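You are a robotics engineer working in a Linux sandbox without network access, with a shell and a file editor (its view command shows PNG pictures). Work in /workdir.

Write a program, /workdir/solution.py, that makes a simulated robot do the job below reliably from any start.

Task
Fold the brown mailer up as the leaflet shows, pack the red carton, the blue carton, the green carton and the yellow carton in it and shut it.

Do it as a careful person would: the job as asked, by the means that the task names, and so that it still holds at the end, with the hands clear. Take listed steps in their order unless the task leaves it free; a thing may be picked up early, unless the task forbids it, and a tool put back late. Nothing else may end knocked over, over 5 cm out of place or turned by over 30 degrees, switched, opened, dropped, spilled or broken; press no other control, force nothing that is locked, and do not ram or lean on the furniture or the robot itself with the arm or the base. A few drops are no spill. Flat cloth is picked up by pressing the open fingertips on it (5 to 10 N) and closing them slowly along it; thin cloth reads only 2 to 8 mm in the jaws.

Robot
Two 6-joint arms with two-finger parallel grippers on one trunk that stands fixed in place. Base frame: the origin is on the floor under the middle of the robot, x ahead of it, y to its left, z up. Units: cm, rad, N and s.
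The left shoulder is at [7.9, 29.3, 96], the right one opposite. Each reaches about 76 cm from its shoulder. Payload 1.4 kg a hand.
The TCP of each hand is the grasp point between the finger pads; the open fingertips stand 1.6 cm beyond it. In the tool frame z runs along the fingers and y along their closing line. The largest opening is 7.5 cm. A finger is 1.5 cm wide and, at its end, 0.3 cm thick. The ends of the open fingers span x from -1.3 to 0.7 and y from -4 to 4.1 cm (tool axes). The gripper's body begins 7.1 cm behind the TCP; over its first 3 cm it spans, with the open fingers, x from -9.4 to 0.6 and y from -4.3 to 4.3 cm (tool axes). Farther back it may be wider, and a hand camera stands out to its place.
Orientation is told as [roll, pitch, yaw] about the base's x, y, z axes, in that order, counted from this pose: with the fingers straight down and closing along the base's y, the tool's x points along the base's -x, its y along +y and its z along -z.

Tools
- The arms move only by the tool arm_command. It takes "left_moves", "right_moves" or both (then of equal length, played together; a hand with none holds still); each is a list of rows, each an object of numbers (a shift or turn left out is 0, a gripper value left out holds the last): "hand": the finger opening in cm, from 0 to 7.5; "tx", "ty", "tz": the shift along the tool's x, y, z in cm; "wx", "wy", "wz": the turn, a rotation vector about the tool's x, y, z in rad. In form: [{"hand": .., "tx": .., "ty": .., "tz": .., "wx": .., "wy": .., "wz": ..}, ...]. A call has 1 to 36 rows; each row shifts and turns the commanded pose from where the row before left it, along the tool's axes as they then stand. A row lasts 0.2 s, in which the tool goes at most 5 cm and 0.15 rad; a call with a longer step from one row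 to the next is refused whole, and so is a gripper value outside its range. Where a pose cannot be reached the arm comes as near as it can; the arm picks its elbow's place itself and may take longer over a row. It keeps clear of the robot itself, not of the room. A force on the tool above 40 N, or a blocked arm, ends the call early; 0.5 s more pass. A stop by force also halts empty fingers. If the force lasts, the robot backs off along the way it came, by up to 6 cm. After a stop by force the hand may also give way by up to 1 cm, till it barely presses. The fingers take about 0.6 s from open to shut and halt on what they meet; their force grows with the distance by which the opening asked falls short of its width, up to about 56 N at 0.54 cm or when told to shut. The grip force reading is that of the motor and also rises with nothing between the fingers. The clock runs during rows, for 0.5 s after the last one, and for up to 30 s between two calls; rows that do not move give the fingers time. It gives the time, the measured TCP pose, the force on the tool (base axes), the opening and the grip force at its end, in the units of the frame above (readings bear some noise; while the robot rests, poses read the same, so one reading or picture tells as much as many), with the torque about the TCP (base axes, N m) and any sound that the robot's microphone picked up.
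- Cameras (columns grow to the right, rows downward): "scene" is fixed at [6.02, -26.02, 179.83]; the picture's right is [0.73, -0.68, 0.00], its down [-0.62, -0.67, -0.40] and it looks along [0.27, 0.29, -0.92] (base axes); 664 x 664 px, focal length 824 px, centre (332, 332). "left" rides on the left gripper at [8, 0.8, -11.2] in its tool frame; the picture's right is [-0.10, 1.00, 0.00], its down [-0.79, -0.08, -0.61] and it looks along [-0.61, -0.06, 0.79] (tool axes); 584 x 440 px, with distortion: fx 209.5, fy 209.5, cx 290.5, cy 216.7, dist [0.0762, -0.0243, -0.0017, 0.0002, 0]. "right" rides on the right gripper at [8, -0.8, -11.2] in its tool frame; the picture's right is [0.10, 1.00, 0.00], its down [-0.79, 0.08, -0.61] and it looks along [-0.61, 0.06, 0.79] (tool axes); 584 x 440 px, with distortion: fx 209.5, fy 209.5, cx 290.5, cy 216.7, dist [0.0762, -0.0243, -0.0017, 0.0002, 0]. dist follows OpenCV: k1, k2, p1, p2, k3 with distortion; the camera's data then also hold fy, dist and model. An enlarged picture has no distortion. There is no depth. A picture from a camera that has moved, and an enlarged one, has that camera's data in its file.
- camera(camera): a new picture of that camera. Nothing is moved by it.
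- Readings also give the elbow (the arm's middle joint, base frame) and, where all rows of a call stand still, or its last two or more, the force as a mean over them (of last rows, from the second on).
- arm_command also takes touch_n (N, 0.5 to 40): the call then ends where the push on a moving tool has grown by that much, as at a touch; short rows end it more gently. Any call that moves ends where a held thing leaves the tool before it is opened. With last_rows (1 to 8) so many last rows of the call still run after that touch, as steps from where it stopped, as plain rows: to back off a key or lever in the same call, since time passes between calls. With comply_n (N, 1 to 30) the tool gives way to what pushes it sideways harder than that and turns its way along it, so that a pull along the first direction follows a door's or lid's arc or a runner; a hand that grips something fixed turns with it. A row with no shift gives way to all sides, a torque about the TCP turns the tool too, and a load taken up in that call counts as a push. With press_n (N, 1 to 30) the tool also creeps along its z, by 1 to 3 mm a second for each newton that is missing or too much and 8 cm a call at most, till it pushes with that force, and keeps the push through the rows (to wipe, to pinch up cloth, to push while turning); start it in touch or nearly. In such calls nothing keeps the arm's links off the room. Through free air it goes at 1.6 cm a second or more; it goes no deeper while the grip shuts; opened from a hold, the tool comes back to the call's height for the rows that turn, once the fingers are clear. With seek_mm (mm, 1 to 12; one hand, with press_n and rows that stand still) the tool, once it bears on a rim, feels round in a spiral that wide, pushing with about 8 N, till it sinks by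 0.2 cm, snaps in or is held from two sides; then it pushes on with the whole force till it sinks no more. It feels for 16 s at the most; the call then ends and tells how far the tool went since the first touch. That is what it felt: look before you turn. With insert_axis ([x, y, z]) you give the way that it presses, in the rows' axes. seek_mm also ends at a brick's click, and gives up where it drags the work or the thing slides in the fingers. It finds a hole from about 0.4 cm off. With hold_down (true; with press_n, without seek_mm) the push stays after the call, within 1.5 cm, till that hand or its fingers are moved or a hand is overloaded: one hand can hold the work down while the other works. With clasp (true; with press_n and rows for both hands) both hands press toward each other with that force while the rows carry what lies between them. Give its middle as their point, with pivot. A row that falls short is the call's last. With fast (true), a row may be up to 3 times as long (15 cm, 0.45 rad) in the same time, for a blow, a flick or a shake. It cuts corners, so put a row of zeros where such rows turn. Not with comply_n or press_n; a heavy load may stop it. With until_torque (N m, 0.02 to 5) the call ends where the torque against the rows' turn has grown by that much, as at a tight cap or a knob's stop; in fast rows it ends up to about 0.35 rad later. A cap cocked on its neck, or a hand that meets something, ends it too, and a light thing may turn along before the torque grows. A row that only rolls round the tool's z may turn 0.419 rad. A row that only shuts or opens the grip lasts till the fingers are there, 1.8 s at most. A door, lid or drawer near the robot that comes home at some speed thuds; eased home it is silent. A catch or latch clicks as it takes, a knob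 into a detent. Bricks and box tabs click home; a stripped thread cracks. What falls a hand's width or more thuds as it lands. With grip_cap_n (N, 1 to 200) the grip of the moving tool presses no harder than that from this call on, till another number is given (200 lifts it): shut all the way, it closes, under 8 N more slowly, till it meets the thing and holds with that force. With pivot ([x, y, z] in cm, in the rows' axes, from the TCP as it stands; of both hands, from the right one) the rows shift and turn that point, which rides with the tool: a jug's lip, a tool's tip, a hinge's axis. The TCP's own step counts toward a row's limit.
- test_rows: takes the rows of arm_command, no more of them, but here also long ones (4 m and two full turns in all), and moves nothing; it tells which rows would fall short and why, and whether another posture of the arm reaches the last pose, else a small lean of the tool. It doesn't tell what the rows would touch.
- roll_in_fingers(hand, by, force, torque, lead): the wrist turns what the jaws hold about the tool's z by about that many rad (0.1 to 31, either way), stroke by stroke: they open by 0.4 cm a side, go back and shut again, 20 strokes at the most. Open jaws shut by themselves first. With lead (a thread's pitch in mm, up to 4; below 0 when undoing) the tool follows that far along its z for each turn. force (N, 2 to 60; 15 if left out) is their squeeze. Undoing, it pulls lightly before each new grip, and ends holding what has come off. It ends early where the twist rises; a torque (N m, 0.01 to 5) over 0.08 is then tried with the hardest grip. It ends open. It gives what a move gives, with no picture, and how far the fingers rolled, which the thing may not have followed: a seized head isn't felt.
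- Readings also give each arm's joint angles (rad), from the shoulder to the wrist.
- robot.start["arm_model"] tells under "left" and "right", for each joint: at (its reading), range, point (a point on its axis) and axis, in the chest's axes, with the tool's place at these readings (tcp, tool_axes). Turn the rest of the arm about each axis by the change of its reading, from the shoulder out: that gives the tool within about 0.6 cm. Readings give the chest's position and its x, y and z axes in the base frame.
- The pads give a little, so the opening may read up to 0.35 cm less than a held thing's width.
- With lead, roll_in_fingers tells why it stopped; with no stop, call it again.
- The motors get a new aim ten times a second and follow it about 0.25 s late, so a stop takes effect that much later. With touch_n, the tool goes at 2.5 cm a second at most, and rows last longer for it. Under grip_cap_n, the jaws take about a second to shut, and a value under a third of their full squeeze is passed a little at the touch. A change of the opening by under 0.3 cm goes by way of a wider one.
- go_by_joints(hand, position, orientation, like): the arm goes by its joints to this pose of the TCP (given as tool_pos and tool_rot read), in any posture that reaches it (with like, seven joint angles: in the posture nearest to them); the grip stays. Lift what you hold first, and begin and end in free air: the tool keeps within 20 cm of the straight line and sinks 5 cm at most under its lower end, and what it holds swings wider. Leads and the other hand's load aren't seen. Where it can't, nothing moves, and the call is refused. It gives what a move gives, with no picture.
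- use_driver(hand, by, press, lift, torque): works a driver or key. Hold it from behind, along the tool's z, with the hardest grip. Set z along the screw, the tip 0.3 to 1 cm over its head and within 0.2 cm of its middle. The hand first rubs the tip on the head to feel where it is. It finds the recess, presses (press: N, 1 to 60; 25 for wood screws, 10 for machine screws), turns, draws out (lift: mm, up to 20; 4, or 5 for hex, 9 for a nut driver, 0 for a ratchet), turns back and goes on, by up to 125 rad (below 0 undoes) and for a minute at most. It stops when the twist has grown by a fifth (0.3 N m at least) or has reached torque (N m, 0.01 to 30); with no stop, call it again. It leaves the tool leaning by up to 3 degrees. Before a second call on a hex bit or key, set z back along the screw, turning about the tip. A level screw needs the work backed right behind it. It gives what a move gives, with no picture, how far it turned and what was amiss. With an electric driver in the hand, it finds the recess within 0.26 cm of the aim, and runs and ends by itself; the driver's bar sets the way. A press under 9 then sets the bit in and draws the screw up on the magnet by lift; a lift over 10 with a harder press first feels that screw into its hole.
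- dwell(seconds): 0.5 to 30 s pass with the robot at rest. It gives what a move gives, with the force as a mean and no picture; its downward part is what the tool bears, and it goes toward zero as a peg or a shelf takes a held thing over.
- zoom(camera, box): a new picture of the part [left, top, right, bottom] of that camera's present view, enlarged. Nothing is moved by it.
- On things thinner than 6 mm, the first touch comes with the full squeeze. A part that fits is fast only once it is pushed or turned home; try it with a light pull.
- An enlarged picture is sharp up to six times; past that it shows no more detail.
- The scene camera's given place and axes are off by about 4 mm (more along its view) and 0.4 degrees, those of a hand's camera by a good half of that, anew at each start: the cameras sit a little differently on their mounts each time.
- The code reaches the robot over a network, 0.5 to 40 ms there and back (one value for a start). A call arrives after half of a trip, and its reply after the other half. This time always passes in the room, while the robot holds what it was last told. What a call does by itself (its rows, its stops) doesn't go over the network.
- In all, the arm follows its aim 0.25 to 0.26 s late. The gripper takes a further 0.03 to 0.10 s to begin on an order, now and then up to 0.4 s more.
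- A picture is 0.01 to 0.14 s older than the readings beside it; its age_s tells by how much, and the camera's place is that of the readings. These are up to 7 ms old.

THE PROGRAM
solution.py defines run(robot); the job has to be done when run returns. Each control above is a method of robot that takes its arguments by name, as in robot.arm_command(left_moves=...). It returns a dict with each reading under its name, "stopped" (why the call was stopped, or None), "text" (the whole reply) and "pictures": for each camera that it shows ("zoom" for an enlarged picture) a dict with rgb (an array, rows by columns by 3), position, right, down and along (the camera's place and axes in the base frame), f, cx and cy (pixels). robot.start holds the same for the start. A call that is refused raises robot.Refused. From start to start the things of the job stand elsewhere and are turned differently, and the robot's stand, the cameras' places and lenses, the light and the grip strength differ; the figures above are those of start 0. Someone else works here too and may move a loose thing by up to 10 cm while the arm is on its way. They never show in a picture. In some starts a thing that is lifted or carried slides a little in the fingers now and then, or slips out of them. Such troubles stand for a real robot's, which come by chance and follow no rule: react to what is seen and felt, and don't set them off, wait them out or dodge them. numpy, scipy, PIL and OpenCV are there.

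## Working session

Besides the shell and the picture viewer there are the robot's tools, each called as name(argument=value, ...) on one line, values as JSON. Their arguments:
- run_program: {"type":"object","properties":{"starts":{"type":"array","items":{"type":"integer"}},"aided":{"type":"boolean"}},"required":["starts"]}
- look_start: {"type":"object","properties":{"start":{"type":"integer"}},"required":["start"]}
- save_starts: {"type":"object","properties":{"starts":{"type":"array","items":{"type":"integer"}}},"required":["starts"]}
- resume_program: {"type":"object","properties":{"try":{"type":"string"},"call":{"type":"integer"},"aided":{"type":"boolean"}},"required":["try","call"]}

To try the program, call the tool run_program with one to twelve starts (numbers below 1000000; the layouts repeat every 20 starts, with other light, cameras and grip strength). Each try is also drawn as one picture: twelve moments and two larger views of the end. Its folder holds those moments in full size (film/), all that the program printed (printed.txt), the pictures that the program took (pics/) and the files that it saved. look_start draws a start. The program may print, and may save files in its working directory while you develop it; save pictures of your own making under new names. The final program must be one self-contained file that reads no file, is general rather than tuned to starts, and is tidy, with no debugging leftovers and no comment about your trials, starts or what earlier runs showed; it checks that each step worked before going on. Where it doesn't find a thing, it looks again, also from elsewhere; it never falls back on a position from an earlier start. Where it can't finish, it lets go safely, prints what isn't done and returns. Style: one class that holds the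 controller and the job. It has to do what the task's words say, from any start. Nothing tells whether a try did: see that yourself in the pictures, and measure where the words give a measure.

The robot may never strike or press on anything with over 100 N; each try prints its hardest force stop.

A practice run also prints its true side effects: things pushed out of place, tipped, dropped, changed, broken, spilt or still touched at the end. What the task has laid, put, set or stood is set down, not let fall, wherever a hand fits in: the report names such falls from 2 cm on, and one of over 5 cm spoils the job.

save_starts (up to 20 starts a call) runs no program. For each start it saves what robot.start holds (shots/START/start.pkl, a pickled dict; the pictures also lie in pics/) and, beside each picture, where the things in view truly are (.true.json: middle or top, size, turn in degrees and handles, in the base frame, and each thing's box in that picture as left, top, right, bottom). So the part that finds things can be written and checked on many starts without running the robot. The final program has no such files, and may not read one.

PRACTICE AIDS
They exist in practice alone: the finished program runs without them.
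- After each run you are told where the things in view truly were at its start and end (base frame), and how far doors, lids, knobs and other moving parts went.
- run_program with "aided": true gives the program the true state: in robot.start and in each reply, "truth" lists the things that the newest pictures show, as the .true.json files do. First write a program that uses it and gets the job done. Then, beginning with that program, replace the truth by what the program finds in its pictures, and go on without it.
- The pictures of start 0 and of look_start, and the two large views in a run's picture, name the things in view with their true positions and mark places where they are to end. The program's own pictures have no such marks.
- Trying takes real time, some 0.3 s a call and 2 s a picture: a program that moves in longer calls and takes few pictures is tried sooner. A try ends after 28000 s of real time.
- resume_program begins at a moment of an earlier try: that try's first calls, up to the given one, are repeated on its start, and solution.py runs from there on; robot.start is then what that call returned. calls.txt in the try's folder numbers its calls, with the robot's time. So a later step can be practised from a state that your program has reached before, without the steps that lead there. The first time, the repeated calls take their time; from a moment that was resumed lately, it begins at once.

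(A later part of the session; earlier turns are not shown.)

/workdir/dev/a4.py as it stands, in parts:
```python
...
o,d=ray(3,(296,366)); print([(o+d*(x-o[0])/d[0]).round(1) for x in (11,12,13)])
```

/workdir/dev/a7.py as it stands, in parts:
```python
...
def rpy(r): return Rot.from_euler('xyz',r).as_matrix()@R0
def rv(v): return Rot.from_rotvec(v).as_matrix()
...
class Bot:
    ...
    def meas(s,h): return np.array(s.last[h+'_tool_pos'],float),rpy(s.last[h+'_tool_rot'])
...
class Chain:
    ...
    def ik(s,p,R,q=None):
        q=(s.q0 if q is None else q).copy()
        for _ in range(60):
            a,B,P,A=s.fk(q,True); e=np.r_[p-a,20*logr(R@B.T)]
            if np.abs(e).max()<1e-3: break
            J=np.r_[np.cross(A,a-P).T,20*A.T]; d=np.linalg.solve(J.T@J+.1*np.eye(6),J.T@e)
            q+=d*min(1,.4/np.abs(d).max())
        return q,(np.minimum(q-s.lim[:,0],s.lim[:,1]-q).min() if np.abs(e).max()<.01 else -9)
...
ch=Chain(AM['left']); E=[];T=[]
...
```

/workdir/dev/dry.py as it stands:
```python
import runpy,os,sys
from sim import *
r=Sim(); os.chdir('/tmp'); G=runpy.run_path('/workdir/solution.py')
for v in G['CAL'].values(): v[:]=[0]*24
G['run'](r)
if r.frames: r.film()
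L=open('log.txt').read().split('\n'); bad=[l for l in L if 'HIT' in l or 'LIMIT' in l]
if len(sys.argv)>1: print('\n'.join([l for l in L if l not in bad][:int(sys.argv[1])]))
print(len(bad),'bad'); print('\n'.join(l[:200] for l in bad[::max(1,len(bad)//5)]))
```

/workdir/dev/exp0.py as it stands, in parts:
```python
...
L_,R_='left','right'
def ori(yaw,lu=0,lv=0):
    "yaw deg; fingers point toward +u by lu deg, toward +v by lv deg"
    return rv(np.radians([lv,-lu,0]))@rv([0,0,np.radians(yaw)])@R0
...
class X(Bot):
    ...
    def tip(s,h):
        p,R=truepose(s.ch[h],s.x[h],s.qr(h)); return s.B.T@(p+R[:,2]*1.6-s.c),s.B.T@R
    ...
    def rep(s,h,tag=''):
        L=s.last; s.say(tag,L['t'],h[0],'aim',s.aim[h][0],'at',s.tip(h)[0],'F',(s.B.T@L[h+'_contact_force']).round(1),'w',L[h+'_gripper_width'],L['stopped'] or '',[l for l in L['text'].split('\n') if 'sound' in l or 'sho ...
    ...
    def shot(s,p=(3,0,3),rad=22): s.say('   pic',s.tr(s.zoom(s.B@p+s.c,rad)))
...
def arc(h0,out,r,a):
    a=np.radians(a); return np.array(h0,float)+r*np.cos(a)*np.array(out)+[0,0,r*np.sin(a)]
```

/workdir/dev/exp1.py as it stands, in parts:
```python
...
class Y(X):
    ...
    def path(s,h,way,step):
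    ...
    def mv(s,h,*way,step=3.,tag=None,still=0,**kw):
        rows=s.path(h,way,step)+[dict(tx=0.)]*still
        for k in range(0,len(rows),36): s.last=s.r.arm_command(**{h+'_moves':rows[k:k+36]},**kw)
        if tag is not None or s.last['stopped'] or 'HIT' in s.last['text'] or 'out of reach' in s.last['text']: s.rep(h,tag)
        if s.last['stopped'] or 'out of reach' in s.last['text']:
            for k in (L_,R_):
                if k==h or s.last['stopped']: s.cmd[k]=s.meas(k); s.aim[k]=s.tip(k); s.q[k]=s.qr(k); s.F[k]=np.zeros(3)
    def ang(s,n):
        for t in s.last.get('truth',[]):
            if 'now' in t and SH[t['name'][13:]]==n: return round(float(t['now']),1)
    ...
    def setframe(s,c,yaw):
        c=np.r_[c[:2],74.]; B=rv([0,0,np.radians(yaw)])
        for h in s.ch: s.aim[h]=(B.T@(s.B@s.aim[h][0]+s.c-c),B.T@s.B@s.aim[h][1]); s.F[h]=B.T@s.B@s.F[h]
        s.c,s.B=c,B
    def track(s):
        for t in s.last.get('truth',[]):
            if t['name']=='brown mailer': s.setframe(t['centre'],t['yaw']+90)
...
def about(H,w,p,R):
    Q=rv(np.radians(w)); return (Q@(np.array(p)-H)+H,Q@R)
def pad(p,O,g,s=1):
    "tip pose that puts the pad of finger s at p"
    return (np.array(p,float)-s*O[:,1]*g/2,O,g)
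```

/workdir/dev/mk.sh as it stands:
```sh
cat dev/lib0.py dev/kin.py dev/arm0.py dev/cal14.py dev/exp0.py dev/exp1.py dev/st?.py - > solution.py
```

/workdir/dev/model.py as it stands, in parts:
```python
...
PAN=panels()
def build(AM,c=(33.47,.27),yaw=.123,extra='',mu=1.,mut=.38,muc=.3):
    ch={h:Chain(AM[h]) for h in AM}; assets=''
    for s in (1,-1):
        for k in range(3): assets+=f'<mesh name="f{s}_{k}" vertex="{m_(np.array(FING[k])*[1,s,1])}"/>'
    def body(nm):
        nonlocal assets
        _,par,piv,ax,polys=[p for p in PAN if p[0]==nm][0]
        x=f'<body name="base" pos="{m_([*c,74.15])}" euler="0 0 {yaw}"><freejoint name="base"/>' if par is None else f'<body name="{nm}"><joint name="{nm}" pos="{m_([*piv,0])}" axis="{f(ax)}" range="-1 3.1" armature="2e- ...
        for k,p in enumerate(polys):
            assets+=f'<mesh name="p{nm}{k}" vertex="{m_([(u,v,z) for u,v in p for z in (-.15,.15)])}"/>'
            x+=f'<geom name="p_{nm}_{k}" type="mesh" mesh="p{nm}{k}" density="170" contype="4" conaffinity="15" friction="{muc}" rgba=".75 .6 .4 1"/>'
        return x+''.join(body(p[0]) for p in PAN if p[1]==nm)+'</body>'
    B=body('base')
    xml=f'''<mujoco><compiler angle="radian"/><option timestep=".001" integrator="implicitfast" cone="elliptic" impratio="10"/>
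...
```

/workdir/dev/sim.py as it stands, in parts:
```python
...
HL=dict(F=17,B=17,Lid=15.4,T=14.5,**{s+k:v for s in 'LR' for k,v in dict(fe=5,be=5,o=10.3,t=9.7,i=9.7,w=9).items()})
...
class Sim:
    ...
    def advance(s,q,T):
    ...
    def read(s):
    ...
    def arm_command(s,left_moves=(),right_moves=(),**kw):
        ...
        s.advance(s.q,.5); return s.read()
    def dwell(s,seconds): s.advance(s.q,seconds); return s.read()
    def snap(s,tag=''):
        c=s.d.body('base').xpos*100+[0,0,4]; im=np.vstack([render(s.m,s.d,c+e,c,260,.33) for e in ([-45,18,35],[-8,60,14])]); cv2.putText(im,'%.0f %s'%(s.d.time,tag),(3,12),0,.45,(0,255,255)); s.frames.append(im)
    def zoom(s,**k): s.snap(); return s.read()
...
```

```bash
cd /workdir
cat > dev/hinge.py <<'E'
class Hinge:
    def __init__(h,s):
        h.s=s; h.M=np.array([HL[n] for n in s.hn])*.01; h.j=[s.m.joint(n).id for n in s.hn]; h.top=np.full(len(h.j),.26); s.m.dof_damping[s.hv]=.02*h.M; h.step(0)
    def step(h,dt):
        s=h.s; h.top=np.maximum(h.top,s.d.qpos[s.hq]); rest=.59*(h.top-.26); s.m.qpos_spring[s.hq]=rest; s.m.jnt_stiffness[h.j]=h.M*(.8+.45*np.exp(-(h.top-.26)/.6))/(h.top-rest)
E
python3 - <<'E'
s=open('dev/model.py').read()
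s=s.replace("mu=1.,mut=.38,muc=.3","mu=1.,mut=.38,muc=.42").replace('contype="4" conaffinity="15"','contype="4" conaffinity="15" priority="3"')
open('dev/model.py','w').write(s)
s=open('dev/exp1.py').read()
s=s.replace("    def ang(s,n):",'''    def both(s,W,step=3.,tag=None,still=0):
        rows={h:s.path(h,W[h],step) for h in W}; n=max(map(len,rows.values()))+still
        for k in range(0,n,36): s.last=s.r.arm_command(**{h+'_moves':(rows[h]+[dict(tx=0.)]*n)[:n][k:k+36] for h in W})
        if tag is not None or s.last['stopped'] or 'HIT' in s.last['text'] or 'out of reach' in s.last['text']: s.rep(list(W)[0],tag)
    def resync(s):
        for h in (L_,R_):
            p,R=s.meas(h); s.last=s.r.go_by_joints(hand=h,position=[float(x) for x in p+[0,0,.3]],orientation=s.last[h+'_tool_rot']); s.cmd[h]=(p+[0,0,.3],R); s.aim[h]=s.tip(h)
    def ang(s,n):''')
open('dev/exp1.py','w').write(s)
s=open('dev/sim.py').read()
s=s.replace("    def dwell(",'''    def go_by_joints(s,hand,position,orientation):
        s.cmd[hand]=(np.array(position),rpy(orientation)); q=dict(s.q); q[hand]=s.ch[hand].ik(*s.cmd[hand],s.q[hand])[0]; s.advance(q,1); return s.read()
    def dump(s,n): pickle.dump((s.d.qpos.copy(),s.hinge.top,s.q,s.cmd,s.g,s.gc),open(f'/tmp/state_{n}.pkl','wb'))
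    def load(s,n):
        s.d.qpos[:],s.hinge.top,s.q,s.cmd,s.g,s.gc=pickle.load(open(f'/tmp/state_{n}.pkl','rb')); s.hinge.step(0); s.advance(s.q,.2); s.start.update(s.read(),pictures=s.start['pictures'])
    def dwell(''').replace("([-45,18,35],[-8,60,14])","([-50,8,38],[-25,55,30])")
open('dev/sim.py','w').write(s)
s=open('dev/dry.py').read()
s=s.replace("G['run'](r)","if len(sys.argv)>2 and sys.argv[2]!='0': r.load(sys.argv[2])\nG['run'](r)\nif len(sys.argv)>3: r.dump(sys.argv[3])")
open('dev/dry.py','w').write(s)
E
cat > dev/d.sh <<'E'
# d.sh N : build stage N and dry-run it from state N-1
export OMP_NUM_THREADS=1
sh dev/mk.sh <<F
def run(robot):
    b=Y(robot); b.resync(); b.track(); stage$1(b)
F
python3 dev/dry.py ${2:-40} $(($1-1)) $1 | sed 's/aim \[[^]]*\]//; s/w -0.[0-9]* //; s/  */ /g' | cut -c1-190
E
cat > dev/st1.py <<'E'
def lift_side(b,h,pre=11):
    o=R_ if h==L_ else L_; s=1 if h==L_ else -1; O=ori(0,0,0); P=lambda v,z:[2.3,s*(v+.25),z]
    b.mv(h,(P(21,8),O,0),(P(21,1),))
    b.mv(h,(P(20.75,0),),(None,None,None,[0,0,-4.5]),step=.4)
    b.both({h:[(P(20.3,0),None,None,[0,-8.5*s,-4.5])],o:[(None,None,None,[0,4*s,-24])]},step=.4,still=2,tag='edge')
    b.mv(h,(P(20.25,.7),None,None,[1,-pre*s,0]),*[(P(14.6+(5.7**2-z*z)**.5,z),) for z in (1.7,2.3,2.8,3.3,3.8,4.1)],step=.35,tag='arc')
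    b.both({h:[(P(21.5,4.3),None,None,0)],o:[(None,None,None,[0,0,-20])]},step=1,tag='release')
def stage1(b):
    b.mv(R_,([3,-12,15],ori(0,0,0),0),([2,0,2],)); b.mv(R_,([2,0,.3],),(None,None,None,[0,0,-22]),step=.5,tag='hold')
    for pre in (11,11,11,11):
        b.track(); lift_side(b,L_,pre if b.ang('Li')<4 else 6)
        if b.ang('Li')>15: break
    else: return
    b.track(); O=ori(0,0,-35); H=np.array([-2,15,.2]); G=arc(H,[0,1,0],1.2,55)
    b.mv(L_,pad([-2,22,4],O,5),pad([-2,20,1],O,5))
    b.mv(L_,pad([-2,18,1],O,5),pad(G,O,5),step=.8,tag='scoop')
    b.mv(L_,*[pad(G,O,g) for g in (4,3,2,1,0)],still=3,tag='pinch')
    b.mv(R_,([2,0,4],None,None,0),([-5,-35,20],))
    for H,top in (([5.15,0,.15],52),([-5.15,0,.15],-52)):
        for a in (top/2,top): b.mv(L_,*[about(H,[0,a-top*k/6,0],G,O) for k in (2,1,0)],step=.6,tag='tilt%d'%a)
        b.mv(L_,*[about(H,[0,a,0],G,O) for a in np.linspace(top,0,5)],step=1,tag='flat')
        if top>0:
            b.track(); b.setframe([37,0],0); b.mv(L_,(G,O),step=.7,tag='drag')
    b.mv(L_,(G,O,4),(G+[0,6,4],),step=1,tag='out'); b.shot()
E
sh dev/d.sh 1
```

```text
hold 9.0 r at [ 2. -0.12 0.28] F [ 1.2 0.6 21.7] box[33.5 0.3 0.1] 7/0
edge 15.5 l at [ 2.5 20.48 0.01] F [-4.3 12. 6.5] box[33.5 0.3 0.1] 7/0
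arc 19.2 l at [ 3.66 14.39 4.54] F [-0.6 1.7 -2.3] box[33.5 0.2 0.2] 6/0 Li=13
release 20.3 l at [ 2.48 21.42 4.26] F [ 5.5 -3.4 -1.9] box[33.5 0.2 0.2] 6/0 Li=13
edge 24.8 l at [ 2.44 20.53 0. ] F [-5.2 12.4 6.7] box[33.5 0.2 0.2] 6/0 Li=13
arc 28.5 l at [ 2.94 17.24 4.08] F [-0.2 3.5 -2.3] box[33.5 0.2 0.1] 6/0 Lo=5 Lt=11 Li=53
release 29.6 l at [ 2.49 21.43 4.26] F [ 5.6 -3.5 -1.9] box[33.5 0.2 0.2] 6/0 Li=22
scoop 33.4 l at [-2.33 13.89 2.56] F [-5. 3.6 3.6] w 5.0 box[33.5 0.2 0.2] 6/0 Lo=7 Lt=5 Li=36
pinch 35.5 l at [-2.11 15.36 1.49] F [-0.2 -1.9 3.6] w 0.22 box[33.5 0.2 0.1] 6/0 Lo=6 Lt=6 Li=40
tilt26 42.1 l at [-0.34 15.41 4.22] F [-6.1 -0.4 3.5] w 0.21 box[35. 0.3 3. ] 6/22 B=14 Lid=8 Lt=8 Li=47
tilt52 44.4 l at [ 1.81 15.43 6.5 ] F [-8.6 0. 4.3] w 0.21 box[36.8 0.6 4.6] 8/48 B=43 Lid=5 Lt=8 Li=48
flat 46.7 l at [-2.45 15.56 1.37] F [ 6. 1.4 -2.9] w 0.22 box[33.6 0.3 0.3] 8/1 B=13 Lo=3 Lt=7 Li=43
drag 48.8 l at [-2.04 15.41 1.39] F [-6.6 -2. 2.9] w 0.21 box[37.5 0. 0.2] 1/0 B=13 Lo=4 Lt=7 Li=42
tilt-26 51.1 l at [-3.41 15.29 2.59] F [ 4.9 1.4 -1.9] w 0.21 box[35.4 -0.1 4.2] 0/24 F=9 B=14 Lfe=1 Lo=-4 Lt=9 Li=52
tilt-52 53.4 l at [-3.92 15.06 3.92] F [ 3.8 1.8 12. ] w 0.22 box[30.5 0.8 9. ] 1/54 F=19 B=15 Lfe=9 Lo=-6 Lt=8 Li=71
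flat 55.7 l at [-1.77 15.65 1.18] F [-6.3 -1.5 2.5] w 0.21 box[37.1 0.2 0.2] 0/0 F=4 B=13 Lo=2 Lt=3 Li=48
out 58.0 l at [-2.01 21.64 5.04] F [-1.2 -1.8 -3.5] w 4.0 box[37. -0.4 0.2] 0/0 F=3 B=13 Li=33
 pic box[37. -0.4 0.2] 0/0 F=3 B=13 Li=33

0 bad
```

```bash
cd /workdir
mv dev/st1.py dev/old_side.py; cat > dev/st1.py <<'E'
def other(h): return R_ if h==L_ else L_
def sg(h): return 1 if h==L_ else -1
def Fo(F): return (None,None,None,F)
def hold(b,h,p,O,F=22):
    p=np.array([*p,.3]); b.mv(h,(p+[0,0,9]-6*O[:,2],O,0),(p+[0,0,1.7],)); b.mv(h,(p,),Fo([0,0,-F]),step=.5,tag='hold')
def away(b,h):
    p,O=b.aim[h]; b.mv(h,(p+[0,0,1],None,None,0),(p+[0,0,8]-5*O[:,2],),([-5,32*sg(h),18],ori(0)))
def pry(b,h,u,v0,L,pre,top=50):
    o=other(h); s=sg(h); O=ori(0,0,0); P=lambda r,a,z=0:arc([u,s*(v0+.25),z],[0,s,0],r,a)
    b.mv(h,(P(L+.7,0,6),O,0),(P(L+.7,0,1),))
    b.mv(h,(P(L+.45,0),),Fo([0,0,-4.5]),step=.4)
    b.both({h:[(P(L,0),None,None,[0,-min(pre,8.5)*s,-4.5])],o:[Fo([0,pre*.35*s,-24])]},step=.4,still=2,tag='edge')
    b.mv(h,(P(L,7),None,None,[0,-pre*s,0]),*[(P(L,a),) for a in np.linspace(15,top,5)],step=.35,tag='arc')
    b.both({h:[(P(L+1,0)+[0,0,3.7],None,None,0)],o:[Fo([0,0,-20])]},step=1,tag='release')
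def raise_wall(b,h,e,goal=None):
    o=other(h); s=sg(h); n=h[0].upper()+('be' if e>0 else 'fe')
    hold(b,o,(3.8*e,-5*s),ori(0,0,8*s))
    b.mv(h,([7*e,18*s,15],ori(0),0))
    for k in range(4):
        b.track(); pry(b,h,7.3*e,8.5,4.72,10 if (b.ang(n) or 0)<4 else 4)
        if b.ang(n) is None or b.ang(n)>14: break
    else: return
    b.track(); psi=15 if e>0 else -8; O=rv([0,np.radians(psi),0])@ori(0,0,-30*s); u=7 if e>0 else -8; G=arc([u,8.5*s,.15],[0,s,0],1.5,60)
    b.mv(h,pad([u,14.5*s,4],ori(0,0,-30*s),4,s),pad([u,13.4*s,.8],ori(0,0,-30*s),4,s))
    b.mv(h,pad([u,12*s,.8],ori(0,0,-30*s),4,s),pad(G,O,4,s),step=.8,tag='scoop')
    b.mv(h,*[pad(G,O,g,s) for g in (3,2,1,0)],still=3,tag='pinch')
    away(b,o); H=[5.15*e,0,.15]; top=-65 if e>0 else 50
    b.mv(h,*[about(H,[0,a,0],G,O) for a in np.linspace(0,top,7)],step=.6,tag='tilt')
    b.mv(h,*[about(H,[0,a,0],G,O) for a in np.linspace(top,top*.43,4)],step=.6,tag='rest')
    if goal: b.track(); a=b.aim[h]; b.setframe(*goal); b.mv(h,a,step=.7,tag='drag')
    p,O=b.aim[h]; b.mv(h,(p,O,5),still=2); b.mv(h,(p-5*O[:,2],),step=1,tag='out'); away(b,h)
def stage1(b):
    raise_wall(b,L_,1,([37,0],0)); b.shot(); b.track()
    raise_wall(b,L_,-1); b.shot()
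E
sh dev/d.sh 1
```

```text
hold 9.2 r at [ 3.79 -5.22 0.28] F [-0.1 -0.7 22.4] box[33.5 0.3 0.1] 7/0
edge 16.8 l at [ 7.43 13.33 0. ] F [-4.8 12.1 5.5] box[33.6 0.2 0.1] 7/0
arc 20.5 l at [ 7.44 10.05 4.39] F [ 0.4 8.4 10.6] box[33.7 -0.2 0.1] 6/0 Lbe=64
release 21.6 l at [ 7.43 14.14 3.66] F [ 6.2 -4.2 -1.4] box[33.7 -0.2 0.2] 6/0 Lbe=29
scoop 25.2 l at [7.55 7.85 2.14] F [-7.4 3.8 1.3] w 4.0 box[33.7 -0.2 0.2] 6/0 Lbe=57
pinch 27.1 l at [6.98 9.28 1.47] F [-0.2 -0.3 3.1] w 0.19 box[33.7 -0.3 0.2] 7/0 Lbe=58
tilt 35.9 l at [4.72 8.67 2.77] F [ 1.8 -0.7 6.6] w 0.22 box[33.9 -1.4 0.2] 13/0 B=52 Lbe=53
rest 38.4 l at [6.41 9.19 2.23] F [-5.5 1.3 2.1] w 0.22 box[33.3 -0.5 0.5] 8/2 B=18 Lbe=58
drag 40.5 l at [7.12 9.15 2.23] F [-6.5 0.5 1.6] w 0.22 box[36.5 0.2 0.8] -1/4 B=18 Lbe=58
out 43.1 l at [ 6.33 11.72 6.34] F [ 6.5 -2.3 -1.5] w 5.0 box[36.3 -1.4 0.2] 0/0 B=18 Lbe=29
 pic box[36.3 -1.4 0.2] 0/0 B=18 Lbe=29
hold 51.8 r at [-3.8 -5.21 0.28] F [ 0.1 -0.7 22.6] box[36.3 -1.4 0.2] 0/0 B=18 Lbe=29
edge 58.2 l at [-7.14 13.4 0. ] F [-4.5 13.1 6.5] box[36.3 -1.3 0.2] 0/0 B=18 Lbe=29
arc 61.9 l at [-6.35 7.77 4.01] F [-0.2 2.5 -2.9] box[36.3 -1.4 0.2] 0/0 B=18 Lfe=103 Lbe=29
release 63.0 l at [-7.17 14.12 3.67] F [ 4.8 -4.3 -2.1] box[36.3 -1.4 0.2] 0/0 B=18 Lfe=52 Lbe=29
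out 82.0 l at [-6.34 11.59 6.55] F [-1.5 -1.3 -3.5] w 5.0 box[33.6 -1.9 0.2] -9/0 F=16 B=18 Lfe=52 Lbe=29
 pic box[33.6 -1.9 0.2] -9/0 F=16 B=18 Lfe=52 Lbe=29

4 bad
scoop 66.6 l at [-8.4 7.63 2.56] F [5.5 4.7 4. ] w 4.0 ["sound HIT [('beam', 'l_cam')]"] box[36.3 -1.4 0.2] 0/0 B=18 Lfe=64 Lbe=29
pinch 68.5 l at [-7.87 9.3 1.52] F [1.3 0.2 4.2] w 0.2 ["sound HIT [('beam', 'l_cam')]"] box[36.4 -1.5 0.2] -1/0 B=18 Lfe=60 Lbe=29
tilt 76.9 l at [-5.79 9.01 3.38] F [-6.5 0.8 5. ] w 0.21 ["sound HIT [('l_rail', 'p_Li_0')]"] box[35.8 -2. 0.6] -6/5 F=41 B=18 Lfe=55 Lbe=25
rest 79.4 l at [-7.39 9.26 2.45] F [ 5.8 -0.4 -2. ] w 0.2 ["sound HIT [('l_rail', 'p_Li_0')]"] box[33.6 -1.9 0.7] -9/5 F=21 B=18 Lfe=56 Lbe=29
```

```bash
cd /workdir; ls dev runs; wc -l dev/*.py
```

```text
dev:
a1.py
a2.py
a3.py
a4.py
a5.py
a6.py
a7.py
all0.png
all1.png
arm0.py
cal14.pkl
cal14.py
cal9.pkl
d.sh
dry.py
exp0.py
exp1.py
g.sh
geo0.py
hinge.py
kin.py
l.sh
lib0.py
m.png
m2.png
mk.sh
model.py
mont.py
old_side.py
plan.py
rect.png
rect_raw.png
s.png
sim.py
st1.py
vis0.py

runs:
002_start19
002_start5
003_start10
004_start14
004_start9
005_start14
006_start14
007_start14
008_start14
009_start14
010_start14
011_start14
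012_start14
013_start14
014_start14
015_start14
016_start14
017_start14
018_start14
  131 dev/a1.py
  148 dev/a2.py
   89 dev/a3.py
  133 dev/a4.py
   15 dev/a5.py
   15 dev/a6.py
   71 dev/a7.py
   11 dev/arm0.py
    4 dev/cal14.py
   11 dev/dry.py
   49 dev/exp0.py
   58 dev/exp1.py
   33 dev/geo0.py
    5 dev/hinge.py
   21 dev/kin.py
   40 dev/lib0.py
   65 dev/model.py
   14 dev/mont.py
   24 dev/old_side.py
   33 dev/plan.py
   52 dev/sim.py
   34 dev/st1.py
   55 dev/vis0.py
 1111 total
```

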